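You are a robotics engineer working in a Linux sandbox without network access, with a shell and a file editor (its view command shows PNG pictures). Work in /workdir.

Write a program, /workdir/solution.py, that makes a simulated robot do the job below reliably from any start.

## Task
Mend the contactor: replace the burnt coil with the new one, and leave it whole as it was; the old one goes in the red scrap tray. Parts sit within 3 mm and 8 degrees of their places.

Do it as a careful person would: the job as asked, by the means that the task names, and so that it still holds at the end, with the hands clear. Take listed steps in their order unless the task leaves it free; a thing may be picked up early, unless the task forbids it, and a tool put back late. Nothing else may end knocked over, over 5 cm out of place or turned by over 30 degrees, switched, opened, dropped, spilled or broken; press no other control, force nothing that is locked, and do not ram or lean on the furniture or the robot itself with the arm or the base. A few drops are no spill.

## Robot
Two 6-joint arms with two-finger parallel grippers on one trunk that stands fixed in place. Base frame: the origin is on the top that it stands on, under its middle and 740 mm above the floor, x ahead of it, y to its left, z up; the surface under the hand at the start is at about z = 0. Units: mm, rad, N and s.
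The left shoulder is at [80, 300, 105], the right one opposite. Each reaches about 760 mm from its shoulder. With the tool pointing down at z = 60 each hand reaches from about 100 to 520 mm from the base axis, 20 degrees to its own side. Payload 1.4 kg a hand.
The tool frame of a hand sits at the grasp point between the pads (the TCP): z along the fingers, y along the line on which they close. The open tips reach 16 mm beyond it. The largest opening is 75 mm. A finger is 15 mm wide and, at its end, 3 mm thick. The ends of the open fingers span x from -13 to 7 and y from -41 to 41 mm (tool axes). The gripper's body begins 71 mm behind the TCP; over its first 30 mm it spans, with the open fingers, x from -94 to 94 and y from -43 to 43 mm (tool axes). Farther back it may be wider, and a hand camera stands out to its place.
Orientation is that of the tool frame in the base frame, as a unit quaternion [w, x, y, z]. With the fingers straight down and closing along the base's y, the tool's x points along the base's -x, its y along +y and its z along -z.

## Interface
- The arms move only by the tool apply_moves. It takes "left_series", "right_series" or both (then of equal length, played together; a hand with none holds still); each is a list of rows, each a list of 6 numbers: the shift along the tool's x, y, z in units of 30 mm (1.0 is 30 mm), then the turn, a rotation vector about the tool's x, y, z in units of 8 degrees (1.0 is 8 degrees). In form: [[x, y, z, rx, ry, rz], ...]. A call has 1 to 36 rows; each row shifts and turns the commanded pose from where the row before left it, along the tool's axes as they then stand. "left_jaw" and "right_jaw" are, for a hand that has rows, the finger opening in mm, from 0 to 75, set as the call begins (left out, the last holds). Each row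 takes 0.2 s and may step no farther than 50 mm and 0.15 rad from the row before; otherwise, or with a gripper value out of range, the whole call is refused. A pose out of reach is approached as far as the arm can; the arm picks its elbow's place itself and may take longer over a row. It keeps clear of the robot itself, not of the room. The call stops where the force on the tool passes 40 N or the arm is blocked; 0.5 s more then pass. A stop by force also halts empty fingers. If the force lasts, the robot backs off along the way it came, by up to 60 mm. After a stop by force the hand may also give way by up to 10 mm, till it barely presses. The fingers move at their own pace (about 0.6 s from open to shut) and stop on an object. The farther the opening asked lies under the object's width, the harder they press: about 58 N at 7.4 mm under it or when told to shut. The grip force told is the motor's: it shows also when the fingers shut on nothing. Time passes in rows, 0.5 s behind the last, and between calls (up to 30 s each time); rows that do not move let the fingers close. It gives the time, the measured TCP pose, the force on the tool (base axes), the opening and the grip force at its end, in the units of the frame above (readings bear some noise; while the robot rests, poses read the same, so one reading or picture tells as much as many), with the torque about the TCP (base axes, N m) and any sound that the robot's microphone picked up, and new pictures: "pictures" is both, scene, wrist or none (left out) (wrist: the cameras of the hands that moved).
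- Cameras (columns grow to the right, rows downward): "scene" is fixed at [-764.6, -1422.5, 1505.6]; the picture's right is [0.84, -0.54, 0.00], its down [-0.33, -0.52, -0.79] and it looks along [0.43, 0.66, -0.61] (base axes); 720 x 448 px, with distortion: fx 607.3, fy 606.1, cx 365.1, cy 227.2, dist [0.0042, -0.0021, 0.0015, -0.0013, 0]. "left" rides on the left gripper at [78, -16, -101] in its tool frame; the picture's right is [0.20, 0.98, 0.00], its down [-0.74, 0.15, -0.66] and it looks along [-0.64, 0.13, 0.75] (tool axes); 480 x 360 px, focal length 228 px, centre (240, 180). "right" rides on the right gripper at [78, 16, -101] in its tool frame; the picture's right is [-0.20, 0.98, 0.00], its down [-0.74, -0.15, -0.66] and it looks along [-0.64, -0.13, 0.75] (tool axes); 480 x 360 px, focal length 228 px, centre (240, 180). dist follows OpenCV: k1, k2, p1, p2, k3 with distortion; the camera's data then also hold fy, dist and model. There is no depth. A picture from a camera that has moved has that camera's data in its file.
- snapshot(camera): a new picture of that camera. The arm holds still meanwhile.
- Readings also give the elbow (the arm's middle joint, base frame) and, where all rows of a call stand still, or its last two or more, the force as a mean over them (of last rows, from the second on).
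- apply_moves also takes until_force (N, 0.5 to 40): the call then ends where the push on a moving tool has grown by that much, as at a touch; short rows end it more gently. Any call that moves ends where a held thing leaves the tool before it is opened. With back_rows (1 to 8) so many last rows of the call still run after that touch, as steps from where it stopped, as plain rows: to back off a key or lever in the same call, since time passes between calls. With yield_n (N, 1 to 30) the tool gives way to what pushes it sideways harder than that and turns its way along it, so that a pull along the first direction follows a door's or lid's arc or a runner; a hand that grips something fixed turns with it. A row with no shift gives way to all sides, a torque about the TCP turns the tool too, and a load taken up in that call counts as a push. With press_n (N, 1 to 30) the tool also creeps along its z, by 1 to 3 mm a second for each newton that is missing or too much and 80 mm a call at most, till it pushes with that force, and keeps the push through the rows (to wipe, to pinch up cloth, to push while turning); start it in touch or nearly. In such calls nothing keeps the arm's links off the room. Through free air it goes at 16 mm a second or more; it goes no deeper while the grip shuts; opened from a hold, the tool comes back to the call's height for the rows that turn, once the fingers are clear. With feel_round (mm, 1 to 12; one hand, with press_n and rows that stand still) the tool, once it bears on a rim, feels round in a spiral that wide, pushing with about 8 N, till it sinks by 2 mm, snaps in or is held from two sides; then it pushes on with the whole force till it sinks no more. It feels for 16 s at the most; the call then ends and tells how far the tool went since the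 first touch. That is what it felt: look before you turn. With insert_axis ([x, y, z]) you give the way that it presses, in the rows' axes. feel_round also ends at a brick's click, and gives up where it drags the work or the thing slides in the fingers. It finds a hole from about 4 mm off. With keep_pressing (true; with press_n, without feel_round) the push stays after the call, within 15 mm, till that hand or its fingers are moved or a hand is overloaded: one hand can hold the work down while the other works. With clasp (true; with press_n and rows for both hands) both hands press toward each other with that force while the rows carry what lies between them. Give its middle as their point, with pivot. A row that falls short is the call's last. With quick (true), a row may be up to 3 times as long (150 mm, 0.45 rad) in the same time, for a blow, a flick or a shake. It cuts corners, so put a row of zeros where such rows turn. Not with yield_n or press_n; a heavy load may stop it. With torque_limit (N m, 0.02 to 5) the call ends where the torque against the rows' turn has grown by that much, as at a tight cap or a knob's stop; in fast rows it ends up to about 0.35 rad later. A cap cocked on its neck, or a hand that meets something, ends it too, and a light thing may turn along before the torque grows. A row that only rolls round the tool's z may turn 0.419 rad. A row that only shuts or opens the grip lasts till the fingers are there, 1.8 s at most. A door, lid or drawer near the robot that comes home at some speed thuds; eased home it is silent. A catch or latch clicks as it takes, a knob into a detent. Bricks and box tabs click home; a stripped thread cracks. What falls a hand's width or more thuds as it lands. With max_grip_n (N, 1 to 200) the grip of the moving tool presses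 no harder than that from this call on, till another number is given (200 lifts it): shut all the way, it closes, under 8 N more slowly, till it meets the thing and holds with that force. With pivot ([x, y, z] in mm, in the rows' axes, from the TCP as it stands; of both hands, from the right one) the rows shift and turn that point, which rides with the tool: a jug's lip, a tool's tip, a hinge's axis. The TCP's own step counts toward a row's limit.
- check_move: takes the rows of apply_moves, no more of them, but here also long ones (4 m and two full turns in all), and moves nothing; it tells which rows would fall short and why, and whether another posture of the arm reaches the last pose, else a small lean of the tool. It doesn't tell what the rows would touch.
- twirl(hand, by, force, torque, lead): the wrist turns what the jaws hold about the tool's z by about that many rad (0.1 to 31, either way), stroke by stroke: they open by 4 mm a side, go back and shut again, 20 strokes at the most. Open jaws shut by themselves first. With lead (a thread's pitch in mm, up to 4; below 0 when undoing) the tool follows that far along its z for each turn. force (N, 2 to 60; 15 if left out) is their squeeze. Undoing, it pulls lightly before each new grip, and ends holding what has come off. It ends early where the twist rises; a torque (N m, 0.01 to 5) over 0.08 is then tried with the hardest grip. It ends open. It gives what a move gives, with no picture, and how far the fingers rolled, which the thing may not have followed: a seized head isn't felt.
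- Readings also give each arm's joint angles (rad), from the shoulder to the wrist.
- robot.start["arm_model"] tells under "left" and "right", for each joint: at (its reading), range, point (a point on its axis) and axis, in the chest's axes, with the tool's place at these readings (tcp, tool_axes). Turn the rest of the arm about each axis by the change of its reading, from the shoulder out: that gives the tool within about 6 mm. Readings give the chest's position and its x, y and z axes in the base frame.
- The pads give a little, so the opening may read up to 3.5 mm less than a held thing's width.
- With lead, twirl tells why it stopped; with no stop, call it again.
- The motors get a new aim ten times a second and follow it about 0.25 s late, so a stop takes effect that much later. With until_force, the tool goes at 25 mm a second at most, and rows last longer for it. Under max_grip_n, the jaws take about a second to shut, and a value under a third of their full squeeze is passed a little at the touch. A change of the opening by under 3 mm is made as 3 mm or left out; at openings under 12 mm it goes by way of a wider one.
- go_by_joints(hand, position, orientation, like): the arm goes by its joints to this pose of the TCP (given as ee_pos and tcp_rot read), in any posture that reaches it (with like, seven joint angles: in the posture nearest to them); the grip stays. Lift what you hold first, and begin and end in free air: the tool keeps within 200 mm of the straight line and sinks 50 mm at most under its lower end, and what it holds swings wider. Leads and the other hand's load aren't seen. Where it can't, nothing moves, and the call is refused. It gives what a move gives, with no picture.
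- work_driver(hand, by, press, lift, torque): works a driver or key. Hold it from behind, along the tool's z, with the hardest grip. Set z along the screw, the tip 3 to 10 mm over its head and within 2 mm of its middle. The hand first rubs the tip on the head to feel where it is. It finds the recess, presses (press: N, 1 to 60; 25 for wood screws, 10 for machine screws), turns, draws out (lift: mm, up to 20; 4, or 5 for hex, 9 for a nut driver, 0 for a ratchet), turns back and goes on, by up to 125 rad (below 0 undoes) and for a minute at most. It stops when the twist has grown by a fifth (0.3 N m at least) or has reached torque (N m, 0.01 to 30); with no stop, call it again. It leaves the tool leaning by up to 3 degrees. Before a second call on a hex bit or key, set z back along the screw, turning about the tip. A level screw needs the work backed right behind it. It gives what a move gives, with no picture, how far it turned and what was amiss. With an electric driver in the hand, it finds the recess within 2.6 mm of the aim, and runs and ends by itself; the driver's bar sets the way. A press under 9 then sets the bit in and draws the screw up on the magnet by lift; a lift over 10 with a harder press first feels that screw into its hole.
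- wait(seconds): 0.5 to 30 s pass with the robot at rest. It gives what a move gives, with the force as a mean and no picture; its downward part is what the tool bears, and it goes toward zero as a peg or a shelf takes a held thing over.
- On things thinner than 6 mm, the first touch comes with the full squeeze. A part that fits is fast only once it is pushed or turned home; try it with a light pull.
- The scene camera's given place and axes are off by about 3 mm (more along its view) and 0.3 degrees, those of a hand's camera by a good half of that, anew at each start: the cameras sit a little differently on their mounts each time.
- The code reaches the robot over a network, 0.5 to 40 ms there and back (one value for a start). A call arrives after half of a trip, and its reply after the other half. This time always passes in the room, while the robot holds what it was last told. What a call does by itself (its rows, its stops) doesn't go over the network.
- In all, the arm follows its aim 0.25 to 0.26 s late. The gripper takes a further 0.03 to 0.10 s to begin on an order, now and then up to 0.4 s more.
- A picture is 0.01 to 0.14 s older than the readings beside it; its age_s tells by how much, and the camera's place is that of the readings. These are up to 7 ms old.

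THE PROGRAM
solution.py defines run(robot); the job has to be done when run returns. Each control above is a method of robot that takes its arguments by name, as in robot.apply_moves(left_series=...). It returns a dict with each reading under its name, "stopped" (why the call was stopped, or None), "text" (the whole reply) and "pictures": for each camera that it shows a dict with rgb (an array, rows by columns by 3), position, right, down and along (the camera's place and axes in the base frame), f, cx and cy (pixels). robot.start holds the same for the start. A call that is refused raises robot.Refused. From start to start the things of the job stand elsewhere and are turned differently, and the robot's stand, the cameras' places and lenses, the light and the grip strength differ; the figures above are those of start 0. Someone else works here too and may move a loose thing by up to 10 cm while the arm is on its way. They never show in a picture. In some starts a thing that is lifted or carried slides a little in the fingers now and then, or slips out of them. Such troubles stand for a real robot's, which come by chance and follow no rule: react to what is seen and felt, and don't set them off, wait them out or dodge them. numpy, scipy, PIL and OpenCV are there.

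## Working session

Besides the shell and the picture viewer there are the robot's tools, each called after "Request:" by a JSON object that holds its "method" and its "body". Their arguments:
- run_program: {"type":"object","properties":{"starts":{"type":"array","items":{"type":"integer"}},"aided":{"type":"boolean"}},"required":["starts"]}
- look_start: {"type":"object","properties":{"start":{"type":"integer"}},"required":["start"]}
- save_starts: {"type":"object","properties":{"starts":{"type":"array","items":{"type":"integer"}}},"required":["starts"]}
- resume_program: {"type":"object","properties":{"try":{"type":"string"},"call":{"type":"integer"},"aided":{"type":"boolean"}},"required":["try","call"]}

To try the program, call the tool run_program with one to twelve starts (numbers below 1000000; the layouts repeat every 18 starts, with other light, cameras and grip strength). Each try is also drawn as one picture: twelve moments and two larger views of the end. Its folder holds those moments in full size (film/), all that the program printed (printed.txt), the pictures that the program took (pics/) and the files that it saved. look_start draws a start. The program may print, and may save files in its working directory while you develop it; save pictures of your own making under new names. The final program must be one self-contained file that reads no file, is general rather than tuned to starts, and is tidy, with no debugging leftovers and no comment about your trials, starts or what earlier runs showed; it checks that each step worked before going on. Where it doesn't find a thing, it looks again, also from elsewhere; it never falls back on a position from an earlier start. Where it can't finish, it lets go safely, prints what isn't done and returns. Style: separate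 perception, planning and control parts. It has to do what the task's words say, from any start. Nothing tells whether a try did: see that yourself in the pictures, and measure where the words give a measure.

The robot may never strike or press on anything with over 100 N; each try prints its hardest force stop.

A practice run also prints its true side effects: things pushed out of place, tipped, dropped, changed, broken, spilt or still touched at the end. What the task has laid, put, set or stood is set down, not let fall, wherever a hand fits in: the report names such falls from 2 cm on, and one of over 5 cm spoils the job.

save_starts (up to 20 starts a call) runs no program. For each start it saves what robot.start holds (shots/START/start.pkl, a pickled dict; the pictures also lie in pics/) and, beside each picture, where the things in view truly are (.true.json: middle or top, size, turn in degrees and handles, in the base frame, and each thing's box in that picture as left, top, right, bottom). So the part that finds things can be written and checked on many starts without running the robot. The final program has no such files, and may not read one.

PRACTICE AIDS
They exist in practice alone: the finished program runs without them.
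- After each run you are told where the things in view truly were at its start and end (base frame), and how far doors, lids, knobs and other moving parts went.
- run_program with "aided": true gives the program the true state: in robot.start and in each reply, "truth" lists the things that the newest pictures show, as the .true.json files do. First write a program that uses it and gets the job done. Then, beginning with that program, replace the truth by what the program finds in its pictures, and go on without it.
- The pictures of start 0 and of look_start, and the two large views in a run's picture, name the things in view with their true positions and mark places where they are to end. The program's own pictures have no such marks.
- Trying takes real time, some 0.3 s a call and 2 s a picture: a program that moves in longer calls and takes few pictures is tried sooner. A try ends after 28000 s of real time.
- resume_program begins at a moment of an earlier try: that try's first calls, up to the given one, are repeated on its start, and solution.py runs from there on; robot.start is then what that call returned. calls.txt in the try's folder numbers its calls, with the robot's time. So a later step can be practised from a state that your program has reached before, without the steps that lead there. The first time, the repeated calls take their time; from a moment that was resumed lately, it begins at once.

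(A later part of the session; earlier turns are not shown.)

```bash
cd /workdir; cat src/2_perception.py
```

```text
# =============================================================================
# Perception
# =============================================================================

def tone(rgb):
    """Colours as brightness and two hues, on a log scale where lighting only adds."""
    level = np.log(np.asarray(rgb, np.float32) + 15)
    red, green, blue = np.moveaxis(level, -1, 0)
    return np.stack([level.mean(-1), red - green, blue - green], -1)


TONES = tone([colour for colour, _, _ in MATERIALS.values()])
TONE_SPREADS = np.array([(light, hue, hue) for _, light, hue in MATERIALS.values()], np.float32)
GLARE = np.array([.45 if name in GLOSSY else .1 for name in MATERIALS], np.float32)[:, None, None]

# pose: where the model fits; quality: share of its edges that the picture shows;
# information: inverse covariance of a twist about the model's centre; support: edge points used.
Match = namedtuple('Match', 'pose quality information support')


def reported_camera(picture):
    return pose_from_axes([picture[k] for k in ('right', 'down', 'along')], picture['position'])


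def scatter(turn, shift, axes=np.eye(3)):
    """The covariance of a twist with these spreads about and along some axes."""
    frame = np.kron(np.eye(2), axes)
    spread = np.r_[np.broadcast_to(turn, 3), np.broadcast_to(shift, 3)]
    return frame @ np.diag(spread ** 2.) @ frame.T


def about(centre):
    """The matrix that restates a twist about the origin as one about a centre."""
    return np.block([[np.eye(3), np.zeros((3, 3))], [np.cross(centre, np.eye(3)), np.eye(3)]])


class View:
    """A picture, the pose of its camera, and the robot's parts that may block it."""

    def __init__(self, picture, camera, blockers, doubt=np.zeros((6, 6))):
        self.camera, self.blockers = camera, blockers
        self.doubt = doubt      # covariance of the camera's pose, as a twist about the origin
        self.anchored = False   # whether that pose has been corrected by this very picture
        self.focal = np.array([picture['f'], picture.get('fy', picture['f'])])
        self.middle = np.array([picture['cx'], picture['cy']]) - .5
        self.size = np.array(picture['rgb'].shape[1::-1])
        image = np.asarray(picture['rgb'], np.float32)
        if picture.get('dist') is not None:
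            lens = np.r_[np.c_[np.diag(self.focal), self.middle], [[0, 0, 1]]]
            image = cv2.undistort(image, lens, np.array(picture['dist'], float))
        self.image = cv2.GaussianBlur(image, (0, 0), .6)

    def doubt_at(self, point):
        """How far off a thing at a point may seem, for the camera's pose not being known."""
        return about(point) @ self.doubt @ about(point).T

    def project(self, points):
        """Pixels and depths of points."""
        local = (points - self.camera[:3, 3]) @ self.camera[:3, :3]
        pixels = local[..., :2] / np.maximum(local[..., 2:], 1) * self.focal + self.middle
        return pixels, local[..., 2]

    def rays(self, pixels):
        plane = (pixels - self.middle) / self.focal
        return np.c_[plane, np.ones(len(plane))] @ self.camera[:3, :3].T

    def inside(self, pixels):
        return ((pixels > 2) & (pixels < self.size - 3)).all(-1)

    def colours(self, pixels):
        where = pixels.astype(np.float32)
        return cv2.remap(self.image, where[..., 0], where[..., 1], cv2.INTER_CUBIC,
                         borderMode=cv2.BORDER_REPLICATE).clip(0)

    def entries(self, rays, body):
        """For each solid of a body and each ray: at how many ray lengths it enters, or inf."""
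        eye = apply(inv(body.pose), self.camera[:3, 3]).astype(np.float32)
        planes = body.shape.planes.transpose(1, 0, 2)
        height = np.float32(body.slack) - planes[..., :3] @ eye - planes[..., 3]
        slope = planes[..., :3] @ (rays @ body.pose[:3, :3]).astype(np.float32).T
        reach = height[..., None] / np.where(np.abs(slope) < 1e-9, np.float32(1e-9), slope)
        enter = np.where(slope < 0, reach, 0).max(0)
        leave = np.where(slope >= 0, reach, np.inf).min(0)
        return np.where(enter < leave, enter, np.inf)

    def cast(self, rays, bodies):
        """Depth and material of what rays meet of some bodies: inf and the bench if nothing."""
        depths = np.vstack([np.full(len(rays), np.inf)]
                           + [self.entries(rays, body._replace(slack=0)) for body in bodies])
        materials = np.concatenate([[BENCH]] + [body.shape.materials for body in bodies])
        return depths.min(0), materials[depths.argmin(0)]

    def sees(self, points, others):
        """Which points lie in the picture with nothing in front of them."""
        pixels, depth = self.project(points)
        seen = (depth > 20) & self.inside(pixels)
        for body in [*others, *self.blockers]:
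            seen[seen] = (self.entries(points[seen] - self.camera[:3, 3], body) >= 1).all(0)
        return seen

    def paint(self, rate):
        """A picture of small whole numbers, worked out from the rays of every fourth pixel."""
        pixels = np.mgrid[2:self.size[0]:4, 2:self.size[1]:4].T
        values = rate(self.rays(pixels.reshape(-1, 2))).reshape(pixels.shape[:2])
        return cv2.resize(values.astype(np.uint8), tuple(self.size), interpolation=cv2.INTER_NEAREST)

    def blocked(self, others):
        """A mask of the pixels that the robot or some other bodies cover."""
        return self.paint(lambda rays: sum(np.isfinite(self.entries(rays, body)).any(0)
                                           for body in [*others, *self.blockers])) > 0

    def lighting(self):
        """The picture's brightness and colour cast, told by how the bench looks in it."""
        pixels = np.mgrid[2:self.size[0]:4, 2:self.size[1]:4].T.reshape(-1, 2)
        rays = self.rays(pixels)
        ground = self.camera[:3, 3] + rays * self.camera[2, 3] / np.maximum(-rays[:, 2:], 1e-3)
        near = (np.abs(ground[:, :2] - (250, 0)) < (300, 500)).all(1)
        tones = tone(self.image[pixels[near, 1], pixels[near, 0]]) - TONES[BENCH]
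        cast = np.zeros(3)
        for spread in ((.5, .08, .1), (.4, .05, .07), (.3, .04, .05)):
            weight = np.exp(-.5 * (((tones - cast) / spread) ** 2).sum(1))
            cast = weight @ tones / (weight.sum() + 10)
        return cast.astype(np.float32)

    @cached_property
    def odds(self):
        """Per material and pixel, the log odds that the pixel shows that material."""
        tones = tone(self.image) - self.lighting()
        density = np.array([np.exp(-.5 * (((tones - mean) / spread) ** 2).sum(-1)) / spread.prod()
                            for mean, spread in zip(TONES, TONE_SPREADS)])
        return np.log((1 - GLARE) * density / (.5 * density[BENCH] + 3) + GLARE).clip(max=2.5)


def edge_points(view, shape, frame, others):
    """Points on a model's visible edges, with normals, weights and the materials beside them."""
    ends = apply(frame, shape.edges)
    span = np.linalg.norm(np.diff(view.project(ends)[0], axis=1)[:, 0], axis=1)
    counts = np.clip(np.round((span - 1.5) / 2.5), 0, 150).astype(int)
    edge = np.repeat(np.arange(len(ends)), counts)
    rank = np.arange(len(edge)) - np.repeat(np.cumsum(counts) - counts, counts)
    along = ends[edge, 1] - ends[edge, 0]
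    points = ends[edge, 0] + along * ((rank + .8) / (counts[edge] + .6))[:, None]
    seen = view.sees(points, [Body(shape, frame, -.25), *others])
    points, along, edge = points[seen], along[seen], edge[seen]
    pixels = view.project(points)[0]
    tangents = view.project(points + .01 * along)[0] - pixels
    normals = tangents[:, ::-1] * (-1, 1) / np.linalg.norm(tangents, axis=1, keepdims=True)

    # Edges that run side by side in the picture blur together, so they count for less.
    weights = np.ones(len(points))
    i, j = cKDTree(pixels).query_pairs(2.8, output_type='ndarray').T
    gap = np.abs(((pixels[i] - pixels[j]) * normals[i]).sum(1))
    parallel = np.abs((normals[i] * normals[j]).sum(1)) > .9
    crowded = (edge[i] != edge[j]) & parallel & (gap > .4) & (gap < 2.2)
    weights[i[crowded]] = weights[j[crowded]] = .25

    beside = np.r_[pixels - 1.3 * normals, pixels + 1.3 * normals]
    sides = view.cast(view.rays(beside), [Body(shape, frame), *others, *view.blockers])[1]
    return points, normals, weights, sides.reshape(2, -1)


def edge_evidence(view, pixels, normals, sides, reach):
    """Offsets along the normals at which the picture has an edge, and how well each one fits."""
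    steps = np.arange(-reach - 2, reach + 2.01, .5)
    across = pixels[:, None] + steps[:, None] * normals[:, None]
    tangents = (normals[:, ::-1] * (1, -1))[:, None]
    profile = sum(view.colours(across + k * tangents) for k in (-1.2, 0, 1.2)) / 3
    slope = np.linalg.norm(profile[:, 4:-2] - profile[:, 2:-4], axis=2)
    before, peak, after = slope[:, :-2], slope[:, 1:-1], slope[:, 2:]
    bend = np.minimum(before - 2 * peak + after, -1e-6)
    offsets = steps[4:-4] + np.clip(.25 * (before - after) / bend, -.3, .3)
    strength = ((peak >= after) & (peak > before)) * peak ** 2 / (peak ** 2 + 64)

    tones = tone(profile)
    jump = tones[:, 7:-1] - tones[:, 1:-7]
    expected = (TONES[sides[1]] - TONES[sides[0]])[:, None]
    spread = np.hypot(*TONE_SPREADS[sides])[:, None] * (1, .8, .8) + .15 * np.abs(expected)
    jump, expected = jump / spread, expected / spread
    scale = np.clip((jump * expected).sum(2) / ((expected ** 2).sum(2) + 1e-6), .6, 1.2)
    likeness = np.exp(-.5 * ((jump - scale[..., None] * expected) ** 2).sum(2))
    unknown_ground = np.where((sides == BENCH).any(0), .2, .05)[:, None]
    return offsets, strength * np.minimum(1, unknown_ground + 1.5 * likeness)


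def fit(view, shape, guess, doubt, others=(), reaches=(4, 2.5, 1.5), twist=np.zeros(6)):
    """Pull a model from a guess, known with some doubt, onto the picture's edges."""
    centre, prior = apply(guess, shape.centre), inv(doubt)
    for reach in reaches:
        frame = twisted(guess, twist, centre)
        points, normals, weights, sides = edge_points(view, shape, frame, others)
        if len(points) < 10:
            return Match(guess, 0., np.zeros((6, 6)), 0.)
        model, pixels = apply(inv(frame), points), view.project(points)[0]
        offsets, evidence = edge_evidence(view, pixels, normals, sides, reach)
        for blur in reach * np.array([.5, .45, .4, .3, .25, .25]):
            points = apply(twisted(guess, twist, centre), model)
            moved, depth = view.project(points)
            misses = offsets - ((moved - pixels) * normals).sum(1, keepdims=True)
            votes = evidence * np.exp(-.5 * (misses / blur) ** 2)
            best = np.arange(len(points)), votes.argmax(1)
            trust = weights * votes[best] * evidence[best] / (votes.sum(1) + .15)
            trust /= (2.5 * blur) ** 2
            slope = np.c_[normals * view.focal, -(normals * (moved - view.middle)).sum(1)]
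            slope = slope / depth[:, None] @ view.camera[:3, :3].T
            jacobian = np.c_[np.cross(points - centre - twist[3:], slope), slope]
            information = jacobian.T @ (jacobian * trust[:, None])
            step = np.linalg.solve(information + prior,
                                   jacobian.T @ (trust * misses[best]) - prior @ twist)
            twist = np.r_[rotvec(rot(step[:3]) @ rot(twist[:3])), twist[3:] + step[3:]]
    shown = (evidence * np.exp(-.5 * (misses / .7) ** 2)).max(1)
    return Match(twisted(guess, twist, centre), weights @ shown / weights.sum(),
                 information, weights.sum())


def track(view, shape, guess, doubt, others=(), tries=8):
    """Fit a model from its guessed pose and from some poses round it, and keep the best."""
    twists = np.random.default_rng(0).multivariate_normal(np.zeros(6), doubt, tries)
    matches = [fit(view, shape, guess, doubt, others, twist=twist)
               for twist in [np.zeros(6), *twists]]
    centre = apply(guess, shape.centre)

    def merit(match):
        twist = twist_between(guess, match.pose, centre)
        return match.quality - .004 * twist @ np.linalg.solve(doubt, twist)

    return max(matches, key=merit)


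class ColourMatcher:
    """Rates places of a model by the colours that one view has there.

    Other bodies are masked out, but for the ground: those on which the thing may lie."""

    def __init__(self, view, shape, others, ground):
        self.view, self.shape = view, shape
        behind = view.paint(lambda rays: view.cast(rays, ground)[1])
        explained = np.take_along_axis(view.odds, behind[None], 0).clip(0) * (behind != BENCH)
        self.odds = np.pad((view.odds - explained) * ~view.blocked(others), ((0, 0), (1, 1), (1, 1)))
        side = int(np.clip((shape.high - shape.low).max() / 15, 14, 28))
        self.cells = np.argwhere(np.ones((side, side)))

    def rate(self, frame, shifts):
        """Mean log odds of the model at a pose, moved by each of some small shifts."""
        eye = self.view.camera[:3, 3]
        sight = apply(frame, self.shape.centre) - eye
        across = np.linalg.svd(sight[None])[2][1:]
        corners = apply(frame, self.shape.corners) - eye
        outline = corners @ across.T / np.maximum(corners @ sight / (sight @ sight), .3)[:, None]
        spots = (self.cells / self.cells.max() * 1.2 - .1) * np.ptp(outline, axis=0)
        rays = sight + (outline.min(0) + spots) @ across
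        depth, materials = self.view.cast(rays, [Body(self.shape, frame)])
        hit = np.isfinite(depth)
        if not hit.any():
            return np.zeros(len(shifts))
        gap, nearest = cKDTree(self.cells[hit]).query(self.cells)
        points, rim = eye + rays * depth[hit][nearest, None], ~hit & (gap < 1.5)
        main = np.full(rim.sum(), np.bincount(materials[hit]).argmax())
        spill = self._odds_at(points[rim], main, shifts).clip(0).sum(0) / max(rim.sum(), 1)
        return self._odds_at(points[hit], materials[hit], shifts).mean(0) - spill / 2

    def _odds_at(self, points, materials, shifts):
        pixels, depth = self.view.project(points + shifts[:, None])
        column, row = np.clip(pixels + 1.5, 0, self.view.size + 1).astype(int).T
        return self.odds[materials[:, None], row, column] * (depth.T > 1)


def grid(step, reach):
    """Level shifts on a square grid, up to so many steps each way."""
    line = np.arange(-reach, reach + 1) * step
    return np.array([(x, y, 0) for x in line for y in line])


# How a thing may be off a pose that it was tried in: the spreads of its turn and of its shift.
STANDING = (.006, .006, .12), (12, 12, 1.5)
LYING_ANYHOW = (.15, .15, .15), (8, 8, 6)


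def scan(matchers, middle, radius, stances, step):
    """The best place for each stance on each tile of the area round a point, as (score, pose)."""
    size = np.ptp(matchers[0].shape.corners, axis=0).max()
    distance = min(np.linalg.norm(matcher.view.camera[:3, 3] - middle) for matcher in matchers)
    reach = int(np.ceil(min(max(distance / 8, size / 6, 35), radius) / step))
< truncated lines 285-345 >
...unt = 6 if freedom is STANDING else 12
    places = search(views, shape, middle, radius, stances, others, ground, freedom, count, hints)
    return [Sighting(score, fit(view, shape, frame, scatter(*freedom) + view.doubt_at(frame[:3, 3]),
                                [*others, *ground], (6, 4, 2.5, 1.5)), view)
            for score, frame in places if score > -.5 for view in views]


def best_of(sightings):
    nothing = Sighting(-9, Match(np.eye(4), 0, None, 0), None)
    return max(sightings, default=nothing, key=lambda sighting: sighting.merit)


def turns(degrees, base=np.eye(4)):
    """Stances made by turning one stance about the vertical."""
    return [upright(yaw=yaw) @ base for yaw in np.radians(degrees)]


class Calibration:
    """A Kalman filter for the contactor's place and the errors of the joints and cameras.

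    The contactor is fixed to the bench, so each picture of it tells where that camera is."""

    CONTACTOR = slice(0, 3)
    CAMERA = {'scene': slice(3, 9), 'left': slice(9, 15), 'right': slice(15, 21)}
    ARM = {'left': slice(21, 27), 'right': slice(27, 33)}

    def __init__(self):
        mount, arm = [.004] * 3 + [1.5] * 3, [.022, .012, .016, .025, .03, .045]
        spreads = [.2, 30, 30] + [.006] * 3 + [4] * 3 + 2 * mount + 2 * arm
        self.state, self.covariance = np.zeros(33), np.diag(np.square(spreads))

    @property
    def contactor(self):
        yaw, x, y = self.state[self.CONTACTOR]
        return upright(x, y, 0, yaw)

    def put_contactor(self, frame):
        self.state[self.CONTACTOR] = heading(frame), *frame[:2, 3]

    def joint_errors(self, side):
        return self.state[self.ARM[side]]

    def loosen(self, side, travel):
        """Play and sag change the joints' errors, the more the farther they have turned."""
        index = np.r_[self.ARM[side]]
        self.covariance[index, index] += (.001 + .003 * np.minimum(travel / .1, 1)) ** 2

    def camera(self, name, nominal, arm=None):
        """A camera's true pose, and the twist about the origin that each unknown gives it."""
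        effect, frame = np.zeros((6, 33)), nominal
        if arm is not None:
            tool, points, axes = arm
            effect[:, self.ARM[name]] = np.c_[axes, np.cross(points, axes)].T
            frame = tool @ nominal
        effect[:, self.CAMERA[name]] = about(-frame[:3, 3]) @ np.kron(np.eye(2), frame[:3, :3])
        return frame @ twisted(np.eye(4), self.state[self.CAMERA[name]], np.zeros(3)), effect

    def seeming(self, effect, centre):
        """The twist about a centre by which each unknown seems to move the contactor."""
        jacobian = -about(centre) @ effect
        jacobian[2:5, self.CONTACTOR] += np.eye(3)
        return jacobian

    def update(self, jacobian, twist, match):
        """Take in that the contactor was seen off its place. Tells whether that is believable."""
        noise = inv(match.information + inv(scatter(1, 300))) * 2 + scatter(.0008, .12)
        expected = jacobian @ self.covariance @ jacobian.T + noise
        if twist @ np.linalg.solve(expected, twist) > 300 * match.quality ** 3 + match.support / 20:
            return False
        gain = self.covariance @ jacobian.T @ inv(expected)
        self.state += gain @ twist
        self.covariance -= gain @ expected @ gain.T
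        return True


class World:
    """What is where, as far as the pictures have shown.

    A part is seated in the contactor, loose at a known pose, lost since some pose, or in a hand."""

    def __init__(self):
        self.calibration = Calibration()
        self.contactor_found = False
        self.seated = ('burnt coil', *MENDED[1:])
        self.loose, self.lost = {}, {}
        self.shunned = []   # places on the bench that turned out not to be free

    def seat(self, name):
        return raised(self.calibration.contactor, PARTS[name].seat)

    def pose(self, name):
        return self.seat(name) if name in self.seated else self.loose[name]

    def forget(self, name):
        self.seated = tuple(part for part in self.seated if part != name)
        self.loose.pop(name, None)
        self.lost.pop(name, None)

    def lose(self, name, last):
        self.forget(name)
        self.lost[name] = last

    def put(self, name, frame):
        """Note a loose thing's pose. It looks the same turned half round: the nearer way counts."""
        last = self.loose.get(name, self.lost.get(name, frame))
        self.forget(name)
        self.loose[name] = max(frame, frame @ upright(yaw=np.pi),
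                               key=lambda way: np.sum(way[:3, :3] * last[:3, :3]))

    def contactor(self, but=None):
        seated = tuple(part for part in self.seated if part != but)
        return Body(contactor_shape(seated), self.calibration.contactor, .8)

    def body(self, name):
        if name == 'contactor':
            return self.contactor()
        return Body(SHAPES[name], self.loose[name], 8 if name == 'leaflet' else 2)

    def bodies(self, *but):
        """All known things, but for the named ones."""
        bodies = [self.body(name) for name in self.loose if name not in but]
        if self.contactor_found and 'contactor' not in but:
            bodies.append(self.contactor(*set(but) & set(self.seated)))
        return bodies

    def holders(self):
        """The known things that a part may be in or on."""
        return ['contactor'] + ['scrap tray'] * ('scrap tray' in self.loose)

    def place_of(self, name, frame=None):
        """What a part is in, over or against: the 'contactor', the 'scrap tray' or the 'bench'."""
        points = apply(self.pose(name) if frame is None else frame,
                       lattice(SHAPES[name].low, SHAPES[name].high, 15))
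        for place in self.holders():
            shape, frame, _ = self.body(place)
            if (np.abs(apply(inv(frame), points)[:, :2]) < shape.high[:2] + 3).all(1).any():
                return place
        return 'bench'

    def astray(self, name):
        """Whether a loose part lies anyhow, rather than standing upright on the bare bench."""
        return name in PARTS and name in self.loose and (
            slant(self.loose[name]) > .12 or self.loose[name][2, 3] > 12
            or self.place_of(name) != 'bench')

    def in_tray(self, name):
        if name not in self.loose or 'scrap tray' not in self.loose:
            return False
        local = inv(self.loose['scrap tray']) @ self.loose[name]
        return bool((np.abs(apply(local, SHAPES[name].centre)) < (62, 47, 34)).all())


class Eyes:
    """Takes pictures and keeps the world up to date with them."""

    def __init__(self, robot, world, hands):
        self.robot, self.world, self.hands = robot, world, hands
        self.calibration = world.calibration

    def view(self, name, picture=None):
        """A camera's view, its pose corrected by the contactor wherever that shows."""
        if picture is None:
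            picture = self.robot.snapshot(camera=name)['pictures'][name]
        view, effect = self._view(name, picture)
        if self.world.contactor_found and self._calibrate(view, effect):
            view, _ = self._view(name, picture)
            view.anchored = True
        return view

    def _view(self, name, picture):
        own = self.hands.get(name)
        if own is None:
            camera, effect = self.calibration.camera(name, reported_camera(picture))
        else:
            camera, effect = self.calibration.camera(name, own.mount, own.arm.chain(own.joints))
        blockers = [Body(MAST), Body(FEET, slack=-3)]
        for hand in self.hands.values():
            blockers += hand.bodies(2)[1:] if hand is own else hand.bodies(4)
        view = View(picture, camera, blockers, effect @ self.calibration.covariance @ effect.T)
        return view, effect

    def _calibrate(self, view, effect):
        shape, frame, _ = self.world.contactor()
        centre, others = apply(frame, shape.centre), self.world.bodies('contactor')
        jacobian = self.calibration.seeming(effect, centre)
        doubt = jacobian @ self.calibration.covariance @ jacobian.T + scatter(.003, .7)
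        blur = np.sqrt(np.trace(doubt[3:, 3:])) * view.focal[0] / max(view.project(centre)[1], 90)
        if blur < 5:
            match = track(view, shape, frame, 2 * doubt, others, 2)
        else:
            match = track(view, shape, frame, 2 * doubt, others, 8)
            stances = turns((-6, 0, 6), upright(yaw=heading(frame)))
            for _, place in search([view], shape, centre, 60, stances, others, count=3):
                twist = twist_between(frame, place, centre)
                rival = fit(view, shape, frame, 2 * doubt, others, (8, 6, 4, 2.5, 1.5), twist)
                match = max(match, rival, key=lambda m: m.quality)
        return (match.quality > .42 and match.support > 50 and self.calibration.update(
            jacobian, twist_between(frame, match.pose, centre), match))

    # ---- finding things. Each method tells whether the thing shows, and notes where it is.

    def find_contactor(self, views):
        sighting = best_of(locate(views, self.world.contactor().shape, (270, 0), 380,
                                  turns(range(-90, 91, 15)), self.world.bodies()))
        if sighting.score > .4 and sighting.match.quality > .45:
            self.calibration.put_contactor(sighting.match.pose)
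            self.world.contactor_found = True
        return self.world.contactor_found

    def find_leaflet(self, views):
        sighting = best_of(locate(views, SHAPES['leaflet'], (480, 0), 330, turns(range(-63, 64, 9))))
        if sighting.score > .5 and sighting.match.quality > .4:
            self.world.loose['leaflet'] = sighting.match.pose
        return 'leaflet' in self.world.loose

    def _accept(self, name, sightings, least):
        sighting = best_of(sightings)
        if sighting.merit > least and sighting.match.quality > .3:
            self.world.put(name, sighting.match.pose)
            return True
        return False

    def find_standing(self, name, views, middle, radius, stances=None, least=2.4):
        """Look round a point for a thing that stands on the bench."""
        hints = [self.world.loose[name]] if name in self.world.loose else []
        return self._accept(name, locate(
            views, SHAPES[name], middle, radius, stances or turns(range(0, 180, 15)),
            self.world.bodies(name), hints=hints), least)

    def _surroundings(self, name):
        """The bodies that can only hide a stray part, and those that it may lie on."""
        holders = self.world.holders()
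        return (self.world.bodies(name, *holders),
                [self.world.body(holder)._replace(slack=0) for holder in holders])

    def find_fallen(self, name, views, middle, radius):
        """Look round a point for a part that may lie any way up, also on the contactor."""
        shape, (others, ground) = SHAPES[name], self._surroundings(name)
        tips = np.radians([(0, 0, 0), (180, 0, 0), (90, 0, 0), (0, 90, 0), (125, 0, 0), (0, 145, 0)])
        stances = [stance for i, tip in enumerate(tips) for stance in
                   turns(range(0, 360 if i > 1 else 180, 20), shape.resting(rot(tip)))]
        contactor, sightings = self.calibration.contactor[:3, 3], []
        areas = [(middle, radius, 2)]
        if np.linalg.norm((middle - contactor)[:2]) < radius:
            areas += [(contactor, 50, level) for level in (30, 58, 86)]
        for centre, reach, level in areas:
            sightings += locate(views, shape, centre, reach, [raised(s, level) for s in stances],
                                others, ground, LYING_ANYHOW)
        return self._accept(name, sightings, 3.4)

    def find_again(self, name, view):
        """Look for a loose thing where it was, then as far round as it may have been moved."""
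        known = self.world.loose[name]
        if self.world.astray(name):
            others, ground = self._surroundings(name)
            stance = upright(*-known[:2, 3]) @ known
            return self._accept(name, locate([view], SHAPES[name], known[:3, 3], 15, [stance], others,
                                             ground, LYING_ANYHOW, [known]), 2.6)
        stances = turns((-12, 0, 12), upright(yaw=heading(known)))
        return (self.find_standing(name, [view], known[:3, 3], 25, stances, 3.9)
                or self.find_standing(name, [view], known[:3, 3], 160, least=3))

    # ---- close looks

    def refine(self, name, view):
        """Correct the pose of a loose part that has only just been seen."""
        known = self.world.loose[name]
        turn = .04 if self.world.astray(name) else (.006, .006, .04)
        doubt = scatter(turn, 2.5) + view.doubt_at(known[:3, 3]) / 4
        others, ground = self._surroundings(name)
        match = track(view, SHAPES[name], known, doubt, [*others, *ground])
        if match.quality > .35 and match.support > 50:
            self.world.put(name, match.pose)

    def sits(self, name, view):
        """Whether a part shows in its seat."""
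        seat = self.world.seat(name)
        match = track(view, SHAPES[name], seat, scatter(.03, 2), self.world.bodies(name))
        twist = twist_between(seat, match.pose, apply(seat, SHAPES[name].centre))
        return (match.quality > .3 and np.linalg.norm(twist[:3]) < .1
                and np.abs(twist[3:]).max() < 3.2)

    def measure_held(self, hand, view):
        """Update where the held part is in the fingers. Tells whether it shows there."""
        shape, tool, others = SHAPES[hand.load], hand.pose, self.world.bodies()
        guess, doubt = hand.held_pose, scatter((.012, .05, .012), (2.5, 1.5, 2.5), tool[:3, :3])
        view.blockers = [body for body in view.blockers if body.shape is not shape]
        match = track(view, shape, guess, doubt, others)
        if match.quality < .5:
            down = backed(tool, -1)[:3, 3] - tool[:3, 3]
            slides = [twisted(guess, np.r_[turn * tool[:3, 1], slide * down], tool[:3, 3])
                      for slide in range(0, 28, 3) for turn in (-.3, -.15, 0, .15, .3)]
            slid = max((fit(view, shape, frame, doubt, others) for frame in slides),
                       key=lambda m: m.quality)
            if slid.quality > match.quality + .08:
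                match = slid
        if match.quality > .28:
            hand.load_pose = inv(tool) @ match.pose
        view.blockers.append(Body(shape, hand.held_pose, 3))
        return match.quality > .28

    def bare(self, view, name, frame):
        """Whether the bench is bare where a part is to stand and round it, as far as that shows."""
        shape = SHAPES[name]
        points = apply(frame, lattice(shape.low - 15, shape.high + 15, 7)) * (1, 1, 0)
        pixels = view.project(points[view.sees(points, self.world.bodies())])[0]
        column, row = pixels.round().astype(int).T
        return (view.odds[BENCH, row, column] < -1.8).sum() < .12 * len(pixels) + 20
```

```bash
cd /workdir; sed -n 278,350p src/2_perception.py
```

```text
def scan(matchers, middle, radius, stances, step):
    """The best place for each stance on each tile of the area round a point, as (score, pose)."""
    size = np.ptp(matchers[0].shape.corners, axis=0).max()
    distance = min(np.linalg.norm(matcher.view.camera[:3, 3] - middle) for matcher in matchers)
    reach = int(np.ceil(min(max(distance / 8, size / 6, 35), radius) / step))
    width, shifts, tiles = (2 * reach + 1) * step, grid(step, reach), []
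    for centre in middle + grid(width, int(radius / width + .5)):
        near = shifts[np.linalg.norm(centre + shifts - middle, axis=1) <= radius]
        facing = [matcher for matcher in matchers if matcher.view.sees(
            centre + grid((width + size) / 6, 3) + (0, 0, 20), ()).any()]
        if len(near) and facing:
            tiles.append((centre, near, facing))

    def best(stance, centre, near, facing):
        score = sum(matcher.rate(upright(*centre) @ stance, near) for matcher in facing)
        return score.max(), upright(*centre + near[score.argmax()]) @ stance

    if len(stances) > 30:
        samples = stances[::len(stances) // 8 | 1]
        tiles = sorted(tiles, key=lambda tile: -max(best(s, *tile)[0] for s in samples))[:4]
    return [best(stance, *tile) for tile in tiles for stance in stances]


def search(views, shape, middle, radius, stances, others=(), ground=(), freedom=STANDING,
           count=6, hints=()):
    """The places within a radius where a model's colours fit best, as (score, pose).

    The stances are the poses about the origin in which the thing may stand or lie.
    Hints are poses that are rated and given in any case."""
    matchers = [ColourMatcher(view, shape, others, ground) for view in views]
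    step = min(np.ptp(shape.corners, axis=0).max() / 10, 18)
    found = scan(matchers, np.array([*middle[:2], 0]), radius, stances, step)
    places = [(sum(matcher.rate(hint, np.zeros((1, 3)))[0] for matcher in matchers), hint)
              for hint in hints]
    if freedom is STANDING:
        rounds = [(lattice((0, 0, -.14), (0, 0, .14), .071), grid(step / 3, 3))]
    else:
        cube = lattice((-1, -1, -1), (1, 1, 1), 1)
        rounds = [(cube * turn, lattice((-2, -2, -2), (2, 2, 2), 1) * step / 2) for turn in (.22, .11)]
    for score, frame in sorted(found, key=lambda item: -item[0])[:count]:
        for turns_tried, shifts in rounds:
            trials = [twisted(frame, np.r_[turn, 0, 0, 0], apply(frame, shape.centre))
                      for turn in turns_tried]
            scores = sum(np.array([matcher.rate(trial, shifts) for trial in trials])
                         for matcher in matchers)
            turn, shift = np.unravel_index(scores.argmax(), scores.shape)
            score, frame = scores.max(), upright(*shifts[shift]) @ trials[turn]
        places.append((score, frame))
    return places


class Sighting(namedtuple('Sighting', 'score match view')):
    """A place where a model fits, with the scores of its colours and of its edges."""

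    @property
    def sureness(self):
        return self.match.quality * self.match.support / (self.match.support + 30)

    @property
    def merit(self):
        return min(self.score, 2.5) + 6 * self.sureness


def locate(views, shape, middle, radius, stances, others=(), ground=(), freedom=STANDING, hints=()):
    """Find a thing by its colours, then by its edges. Gives the sightings."""
    count = 6 if freedom is STANDING else 12
    places = search(views, shape, middle, radius, stances, others, ground, freedom, count, hints)
    return [Sighting(score, fit(view, shape, frame, scatter(*freedom) + view.doubt_at(frame[:3, 3]),
                                [*others, *ground], (6, 4, 2.5, 1.5)), view)
            for score, frame in places if score > -.5 for view in views]
```

```bash
cd /workdir; cat src/3_planning.py
```

```text
# =============================================================================
# Planning
# =============================================================================

# pose: that of the tool in the part's frame; width: that of the part between the fingers.
Grip = namedtuple('Grip', 'cost pose width')
# target: the pose in which the part is to be left; place: what it is then in or on.
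Plan = namedtuple('Plan', 'cost hand grip target place')


def ranked(options):
    """The possible ones of some grips or plans, cheapest first."""
    return sorted((option for option in options if option.cost < np.inf), key=lambda o: o.cost)


# ---- keeping clear

def gaps(points, bodies, exact=False):
    """For each point, a lower bound on its distance from the nearest of some bodies."""
    points = np.asarray(points, np.float32)
    least = np.full(points.shape[:-1], np.inf, np.float32)
    for body in bodies:
        local = apply(inv(body.pose).astype(np.float32), points.reshape(-1, 3)).T
        for planes in body.shape.planes if exact else body.shape.bulk:
            gap = (planes[:, :3] @ local + planes[:, 3:]).max(0) - body.slack
            least = np.minimum(least, gap.reshape(least.shape))
    return least


@lru_cache
def hand_outline(opening, fine=False):
    """Balls (x, y, z, radius in the tool frame) that outline a hand."""
    points = [np.unique(gripper_shape(opening).corners, axis=0),
              lattice((-90, -46, -64), (8, 46, -64), 12 if fine else 33)]
    if fine:
        z, far, *faces = np.transpose(FINGER[::-1])
        points.append([(x, side * (opening / 2 + np.interp(level, z, y)), level)
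                       for level, y, side in product(range(16, -60, -4), faces, (-1, 1))
                       for x in np.linspace(np.interp(level, z, far), 7, 6)])
    balls = [(80, 0, -105, 30), (40, 0, -112, 20), (-44, 0, -120, 42), (-44, 0, -170, 45)]
    return np.r_[np.pad(np.vstack(points), ((0, 0), (0, 1))), balls]


def clearance(arm, joints, outline, bodies):
    """How far the hand and the forearm stay from some bodies, and from the bench."""
    tool, points, _ = arm.chain(joints)
    share = np.linspace(0, 1, 5)[:, None]
    forearm = points[..., 2:3, :] * (1 - share) + points[..., 3:4, :] * share
    centres = np.concatenate([apply(tool, outline[:, :3]), forearm], -2)
    radii = np.r_[outline[:, 3], [45] * 5]
    return (gaps(centres, bodies) - radii).min(-1), (centres[..., 2] - radii).min(-1)


def between(knots, count):
    """Evenly spaced postures on the straight pieces between knots (the second last axis)."""
    share = np.arange(1, count + 1)[:, None] / count
    pieces = knots[..., :-1, None, :] * (1 - share) + knots[..., 1:, None, :] * share
    return np.concatenate([knots[..., :1, :], pieces.reshape(knots.shape[:-2] + (-1, 6))], -2)


def detours(arm, start, goal):
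    """Pairs of postures to pass through: over the straight way, at various heights."""
    line = between(np.array([start, goal]), 4)
    tools = arm.tool(line)
    low, high = sorted(tools[[0, -1], 2, 3])
    levels = np.array([low + 25, high, high + 20, high + 50])
    joints, room = arm.solve(np.array([[raised(tool, level - tool[2, 3]) for level in levels]
                                       for tool in tools]))
    stops = [(i, joints[i, j]) for i, j in np.argwhere(room > .02)]
    return np.array([line[[1, 3]]] + [(a, b) for (i, a), (j, b) in product(stops, stops) if i < j])


def route(arm, start, goal, outline, bodies, cruise, laden):
    """A path of postures that keeps clear of some bodies, and at a cruising height over the bench.

    A load is carried no higher than need be."""
    def rate(vias):
        ends = np.ones((len(vias), 1, 1))
        paths = between(np.concatenate([ends * start, vias, ends * goal], 1), 12)
        clear, height = clearance(arm, paths, outline, bodies)
        steps = (np.linalg.norm(np.diff(arm.tool(paths)[..., :3, 3], axis=1), axis=2)
                 + 60 * np.linalg.norm(np.diff(paths, axis=1), axis=2))
        toll = (1 + (np.maximum(0, 32 - clear) / 9) ** 2 + (np.maximum(0, cruise - height) / 12) ** 2
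                + laden * height / 60)
        costs = (steps * np.maximum(toll[:, 1:], toll[:, :-1])).sum(1)
        best = costs.argmin()
        return vias[best], paths[best], np.minimum(clear, height)[best], np.cumsum(np.r_[0, steps[best]])

    vias, random = detours(arm, start, goal), np.random.default_rng(0)
    for spread in (.3, .25, .2, .15, .1, .07, .05, .03):
        best, path, clear, way = rate(vias)
        if (clear >= np.minimum(24, np.minimum(clear[0] + way / 5, clear[-1] + (way[-1] - way) / 5)) - 2).all():
            break
        shaken = best + spread * random.normal(size=(60, 2, 6)) * (1, 1, 1, 1, .5, 1)
        vias = np.r_[best[None], shaken.clip(*(arm.limits + (.06, -.06)).T)]
    if clear.min() < min(6, clear[0] - 4, clear[-1] - 4):
        raise Trouble('there is no clear way for the arm')
    return path


# ---- grips

def jaw_gap(width):
    """The opening with which the fingers go round something of that width."""
    return int(min(75, width + 18))


def usual_grips(name, for_contactor):
    """Grips from above on an upright part. A coil on the bench may be held either way."""
    part = PARTS[name]
    faces = part.faces if 'coil' in name and not for_contactor else part.faces[:1]
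    return [Grip(abs(tilt - 15) / 12, pointing_down((0, 0, part.grip), *np.radians([yaw + way, tilt])), width)
            for (yaw, width, _), way, tilt in product(faces, (0, 180), range(0, 41, 5))]


@lru_cache
def pinches(name):
    """Grips on a part from all round and of all depths. The more of the pads bears, the better."""
    part, grips = [Body(SHAPES[name], slack=0)], []
    pad = lattice((-28, 0, -13), (7, 0, 16), 2)
    pad = pad[pad[:, 0] > np.interp(pad[:, 2], *np.transpose(FINGER[::-1])[:2])]
    for yaw, width, height in PARTS[name].faces:
        tools = np.array([
            pointing_down((0, 0, height), *np.radians([yaw + way, tilt])) @ upright(-2, 0, depth - 16)
            for way, tilt, depth in product((0, 180), range(0, 360, 5), range(-18, 19, 3))])
        areas = 4 * (gaps(apply(tools, pad + (0, width / 2 - 1, 0)), part, True) < 0).sum(1)
        outline = hand_outline(width + 6, True)
        clear = (gaps(apply(tools, outline[:, :3]), part, True) - outline[:, 3]).min(1)
        grips += [Grip(2 + 400 / area, tool, width)
                  for tool, area, free in zip(tools, areas, clear > 2) if free and area > 45]
    return grips


def fitted(name, grip, frame, bodies=()):
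    """A grip, dearer if the hand has little room or slants much for the part being at a pose."""
    tool, outline = frame @ grip.pose, hand_outline(jaw_gap(grip.width), True)
    tilt = np.pi - slant(tool)
    if tilt > 1:
        return grip._replace(cost=np.inf)
    points, foot = apply(tool, outline[:, :3]), SHAPES[name].levels(frame)[0]
    clear = (points[:, 2] - outline[:, 3]).min() - foot * (foot < 6)
    if bodies and clear > 2:
        way = [points, *(apply(backed(tool, back), outline[:, :3]) for back in (10, 25))]
        clear = min(clear, (gaps(way, bodies, True) - outline[:, 3]).min() + 1)
    return grip._replace(cost=grip.cost + 2 * tilt ** 2 + 10 / clear if clear > 2 else np.inf)


def stances(name):
    """The ways in which a part can be laid on the bench: upright, then on a side or an end."""
    ways = [(1, 0, 0), (-1, 0, 0)] + [(0, 1, 0), (0, -1, 0)] * (name != 'armature')
    return [np.eye(4)] + [SHAPES[name].resting(rot(np.pi / 2 * np.array(way))) for way in ways]


def leaned(name, stance, grip):
    """A stance, or one so near that the part drops into it, if that spares the hand much slant."""
    tool = stance @ grip.pose
    lean = np.clip(np.pi - slant(tool) - np.radians(40), 0, .2) * np.sign(tool[2, 0])
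    if abs(lean) < .01:
        return stance
    return SHAPES[name].resting(rot(-lean * tool[:3, 1]) @ stance[:3, :3])


def settled(name, frame, target):
    """The pose that a part let go at some pose drops into, on the level of a target pose."""
    shape = SHAPES[name]
    up = frame[2, :3].round() / np.linalg.norm(frame[2, :3].round())
    stance = shape.resting(rot(np.cross(frame[:3, :3] @ up, (0, 0, 1))) @ frame[:3, :3])
    return upright(*apply(frame, shape.centre)[:2], shape.levels(target)[0]) @ stance


def distinct(plans, count):
    """For each hand, the first few of some plans whose grips differ in more than depth."""
    kinds = {}
    for plan in plans:
        turn = tuple((3 * plan.grip.pose[:3, :3]).round().ravel())
        kinds.setdefault(plan.hand, {}).setdefault(turn, plan)
    return [plan for kind in kinds.values() for plan in list(kind.values())[:count]]


def open_height(name, frame, tool):
    """How far over a tool pose its open fingers are well clear of a part."""
    return SHAPES[name].levels(frame)[1] - tool[2, 3] + 42


class Planner:
    """Chooses hands, grips, places and ways."""

    def __init__(self, world, hands):
        self.world, self.hands = world, hands
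        self.random = np.random.default_rng(0)
        self.whim = 0   # by how much costs are shaken, so that what has failed is not repeated

    def _shaken(self, cost):
        return cost + self.whim * self.random.random()

    def obstacles(self, hand, *but, resting=False):
        """What a hand has to keep clear of; the other arm is where it is, or at rest."""
        bodies = self.world.bodies(*but) + [Body(MAST, slack=6), Body(FEET, slack=5)]
        for other in self.hands.values():
            if other is not hand:
                bodies += other.bodies(35, self.rest(other) if resting else None)
        return bodies

    # ---- postures and ways

    @staticmethod
    def rest(hand):
        """The posture in which an arm is out of the way."""
        position = hand.arm.foot + (150, 105 * HANDS[hand.side], 185)
        return hand.arm.solve(pointing_down(position, 0, .35))[0]

    @staticmethod
    def lookout(hand, inward):
        """The posture from which a hand's camera looks over the bench, turned inward."""
        side = HANDS[hand.side]
        position = hand.arm.foot + (170 * np.cos(inward / 4), -side * 170 * np.sin(inward / 4), 185)
        return hand.arm.solve(pointing_down(position, -side * inward, .3))[0]

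    def viewpoints(self, point):
        """Hands and postures from which a camera sees a point well: best first, no two alike."""
        found, chosen, point = [], [], np.array([*point[:2], 20])
        for hand in self.hands.values():
            bearing, bodies = np.arctan2(*(point - hand.arm.foot)[1::-1]), self.obstacles(hand, resting=True)
            for distance, pitch, swing in product((250, 310, 400, 520), (.2, .45, .7, .95), (-1, -.5, 0, .5, 1)):
                eye = point - distance * pointing_down(point, bearing + swing, pitch)[:3, 2]
                tool = pointing_down(eye, bearing + swing, pitch - .35) @ upright(*-hand.mount[:3, 3])
                joints, room = hand.arm.solve(tool)
                clear, height = clearance(hand.arm, joints, hand_outline(75), bodies)
                if room > .05 and clear > 20 and height > 110:
                    hidden = gaps(np.linspace(eye, point, 30)[:-4], self.world.bodies()).min() < 0
                    found.append((self._shaken(distance / 70 + pitch + 3 * hidden), hand, joints, eye))
        for _, hand, joints, eye in sorted(found, key=lambda item: item[0]):
            if all(np.linalg.norm(eye - other) > 130 for _, _, other in chosen):
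                chosen.append((hand, joints, eye))
        return [(hand, joints) for hand, joints, _ in chosen]

    def route(self, hand, goal, start=None):
        outline = hand_outline(round(hand.opening))
        if hand.load:
            load = apply(hand.load_pose, lattice(SHAPES[hand.load].low, SHAPES[hand.load].high, 35))
            outline = np.r_[outline, np.pad(load, ((0, 0), (0, 1)))]
        cruise = 130 if self.world.lost else 58
        return route(hand.arm, hand.joints if start is None else start, goal, outline,
                     self.obstacles(hand), cruise, bool(hand.load))

    def lift(self, name, frame, place):
        """How far a part at some pose has to rise to be clear of a place."""
        level = {'contactor': self.world.contactor(name).shape.high[2] + 15, 'scrap tray': 65}
        return max(30, level.get(place, 0) - SHAPES[name].levels(frame)[0])

    def escape(self, hand):
        """How far a laden hand has to rise for its load to be clear of what is under it."""
        name, frame = hand.load, hand.held_pose
        level = {'contactor': self.world.contactor().shape.high[2] + 15, 'scrap tray': 65}
        return level.get(self.world.place_of(name, frame), 30) - SHAPES[name].levels(frame)[0]

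    def hover(self, name, frame, grip, place):
        """How high over its grip on a part the hand comes and goes."""
        return max(self.lift(name, frame, place), open_height(name, frame, frame @ grip.pose))

    # ---- grips and places

    def strain(self, hand, name, grips, frames, place):
        """For each grip and each pose of a part, how awkward it is there; inf where impossible."""
        tools = frames @ np.array([grip.pose for grip in grips])[:, None]
        height = min(self.hover(name, frames[0], grip, place) for grip in grips) + 8
        joints, room = hand.arm.solve(np.array([tools, raised(tools, height)]))
        cost, usable = np.full(tools.shape[:2], np.inf), room.min(0) > .03
        if usable.any():
            joints, room = joints[:, usable], room[:, usable].min(0)
            bodies = self.obstacles(hand, name, *{place} & {'contactor'}, resting=True)
            outline = hand_outline(jaw_gap(min(grip.width for grip in grips)))
            clear = clearance(hand.arm, joints, outline, bodies)[0].min(0)
            reach = np.linalg.norm(tools[usable, :2, 3] - hand.arm.foot[:2], axis=1)
            cost[usable] = np.where(clear > 2, (
                10 * np.maximum(0, .25 - room) + np.maximum(0, 30 - clear) ** 2 / 120
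                + np.abs(joints[0, :, 5]) / 2 + np.abs(reach - 290) / 100
                + np.maximum(0, 210 - reach) / 20), np.inf)
        return cost

    def options(self, name, grips, frames, place):
        """The hands and grips that can serve one of some poses, as plans, best first."""
        plans = []
        for hand in self.hands.values() if grips else ():
            for grip, costs in zip(grips, self.strain(hand, name, grips, frames, place)):
                cost = self._shaken(grip.cost + costs.min())
                plans.append(Plan(cost, hand, grip, frames[costs.argmin()], place))
        return ranked(plans)

    def targets(self, name, place):
        """The poses in which a part may end in the contactor or in the tray, and what each costs."""
        if place == 'contactor':
            frames = self.world.seat(name) @ np.array(turns((0, 180) if 'coil' in name else (0,)))
            return frames, np.zeros(len(frames))
        frames = np.array([upright(x, 0, TRAY_FLOOR) @ turn
                           for x, turn in product((-22, 0, 22), turns(range(0, 360, 30)))])
        return self.world.pose(place) @ frames, np.abs(frames[:, 0, 3]) / 20

    def spots(self, name):
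        """Free poses for a part on the bench round the contactor, and what each costs."""
        middle = self.world.calibration.contactor[:3, 3]
        places = middle + grid(30, 11)
        distance = np.linalg.norm(places - middle, axis=1)
        bodies = self.world.bodies(name) + [Body(MAST, slack=70), Body(FEET, slack=25)]
        free = gaps(places + (0, 0, 5), bodies, True) - np.hypot(*SHAPES[name].high[:2])
        cost = distance / 100 + np.maximum(0, 45 - free) / 15
        for other in set(self.world.loose) & set(PARTS) - {name}:
            apart = np.linalg.norm(places - self.world.loose[other][:3, 3], axis=1)
            cost += np.maximum(0, (170 if other == 'new coil' else 120) - apart) / 10
        for point in self.world.shunned:
            cost += np.maximum(0, 110 - np.linalg.norm(places - point, axis=1)) / 5
        keep = np.flatnonzero((free > 15) & (distance < 330) & (places[:, 0] > 60))
        headings = turns(range(0, 360, 30))
        frames = [upright(*place) @ turn for place, turn in product(places[keep], headings)]
        return np.array(frames).reshape(-1, 4, 4), np.repeat(cost[keep], len(headings))

    def setdowns(self, name, pickups, stance, onward=None):
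        """Plans that follow some pickups by laying the part on the bench in a stance.

        If onward plans are given, one of their grips has to be able to take it from there."""
        places, costs = self.spots(name)
        plans = []
        if onward is not None:
            costs = costs + 5 + np.min([np.full(len(costs), np.inf)] + [
                plan.cost + self.strain(plan.hand, name, [plan.grip], places @ stance, 'bench')[0]
                for plan in distinct(onward, 2)], 0)
        places, costs = places[costs < np.inf], costs[costs < np.inf]
        for pickup in distinct(pickups, 2) if len(places) else ():
            frames = places @ leaned(name, stance, pickup.grip)
            total = costs + self.strain(pickup.hand, name, [pickup.grip], frames, 'bench')[0]
            for _ in range(2):
                target = frames[total.argmin()]
                plans.append(pickup._replace(cost=pickup.cost + total.min(), target=target, place='bench'))
                total[np.linalg.norm(frames[:, :3, 3] - target[:3, 3], axis=1) < 70] = np.inf
        return plans

    def deliveries(self, name, place):
        """Plans that take an upright part to a place, or on the bench to where that is easier."""
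        source, plans, onward = self.world.place_of(name), [], None
        pickups = self.options(name, usual_grips(name, source == 'contactor'),
                               self.world.pose(name)[None], source)
        if place != 'bench':
            (frames, costs), grips = self.targets(name, place), usual_grips(name, place == 'contactor')
            for pickup in pickups:
                if pickup.grip.width in [grip.width for grip in grips]:
                    total = costs + self.strain(pickup.hand, name, [pickup.grip], frames, place)[0]
                    plans.append(pickup._replace(cost=pickup.cost + total.min(),
                                                 target=frames[total.argmin()], place=place))
            if min([plan.cost for plan in plans], default=np.inf) < 13:
                return ranked(plans)
            onward = self.options(name, grips, frames, place)[:1]
        return ranked(plans + self.setdowns(name, pickups, np.eye(4), onward))

    def rightings(self, name, pickups):
        """Plans that follow some pickups by standing the part upright, or a step nearer to that."""
        plans = []
        for lying, stance in enumerate(stances(name)):
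            usable = ranked(plan._replace(cost=plan.cost + fitted(
                name, plan.grip._replace(cost=0), leaned(name, stance, plan.grip)).cost)
                for plan in pickups)
            onward = None
            if lying and usable:
                grips = ranked(fitted(name, grip, stance) for grip in pinches(name))
                grips = ranked(fitted(name, grip, leaned(name, np.eye(4), grip)) for grip in grips)
                onward = [Plan(grip.cost, hand, grip, None, 'bench')
                          for grip, hand in product(grips, self.hands.values())]
            plans += self.setdowns(name, usable, stance, onward)
            if len(ranked(plans)) >= 4:
                break
        return ranked(plans)

    def transfers(self, name, place):
        """Plans for taking a part to the 'bench', 'scrap tray' or 'contactor', or toward it."""
        plans = [] if self.world.astray(name) else self.deliveries(name, place)
        if plans or name in self.world.seated:
            return plans
        frame, bodies = self.world.pose(name), self.world.bodies(name)
        near = [body for body in bodies if gaps([frame[:3, 3]], [body])[0] < 160]
        grips = ranked(fitted(name, grip, frame, near) for grip in pinches(name))
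        return self.rightings(name, self.options(name, grips, frame[None], self.world.place_of(name)))

    def unloadings(self, hand):
        """Plans for putting what a hand holds on the bench."""
        grip = Grip(0, inv(hand.load_pose), hand.load_width)
        return self.rightings(hand.load, [Plan(0, hand, grip, None, 'bench')])
```

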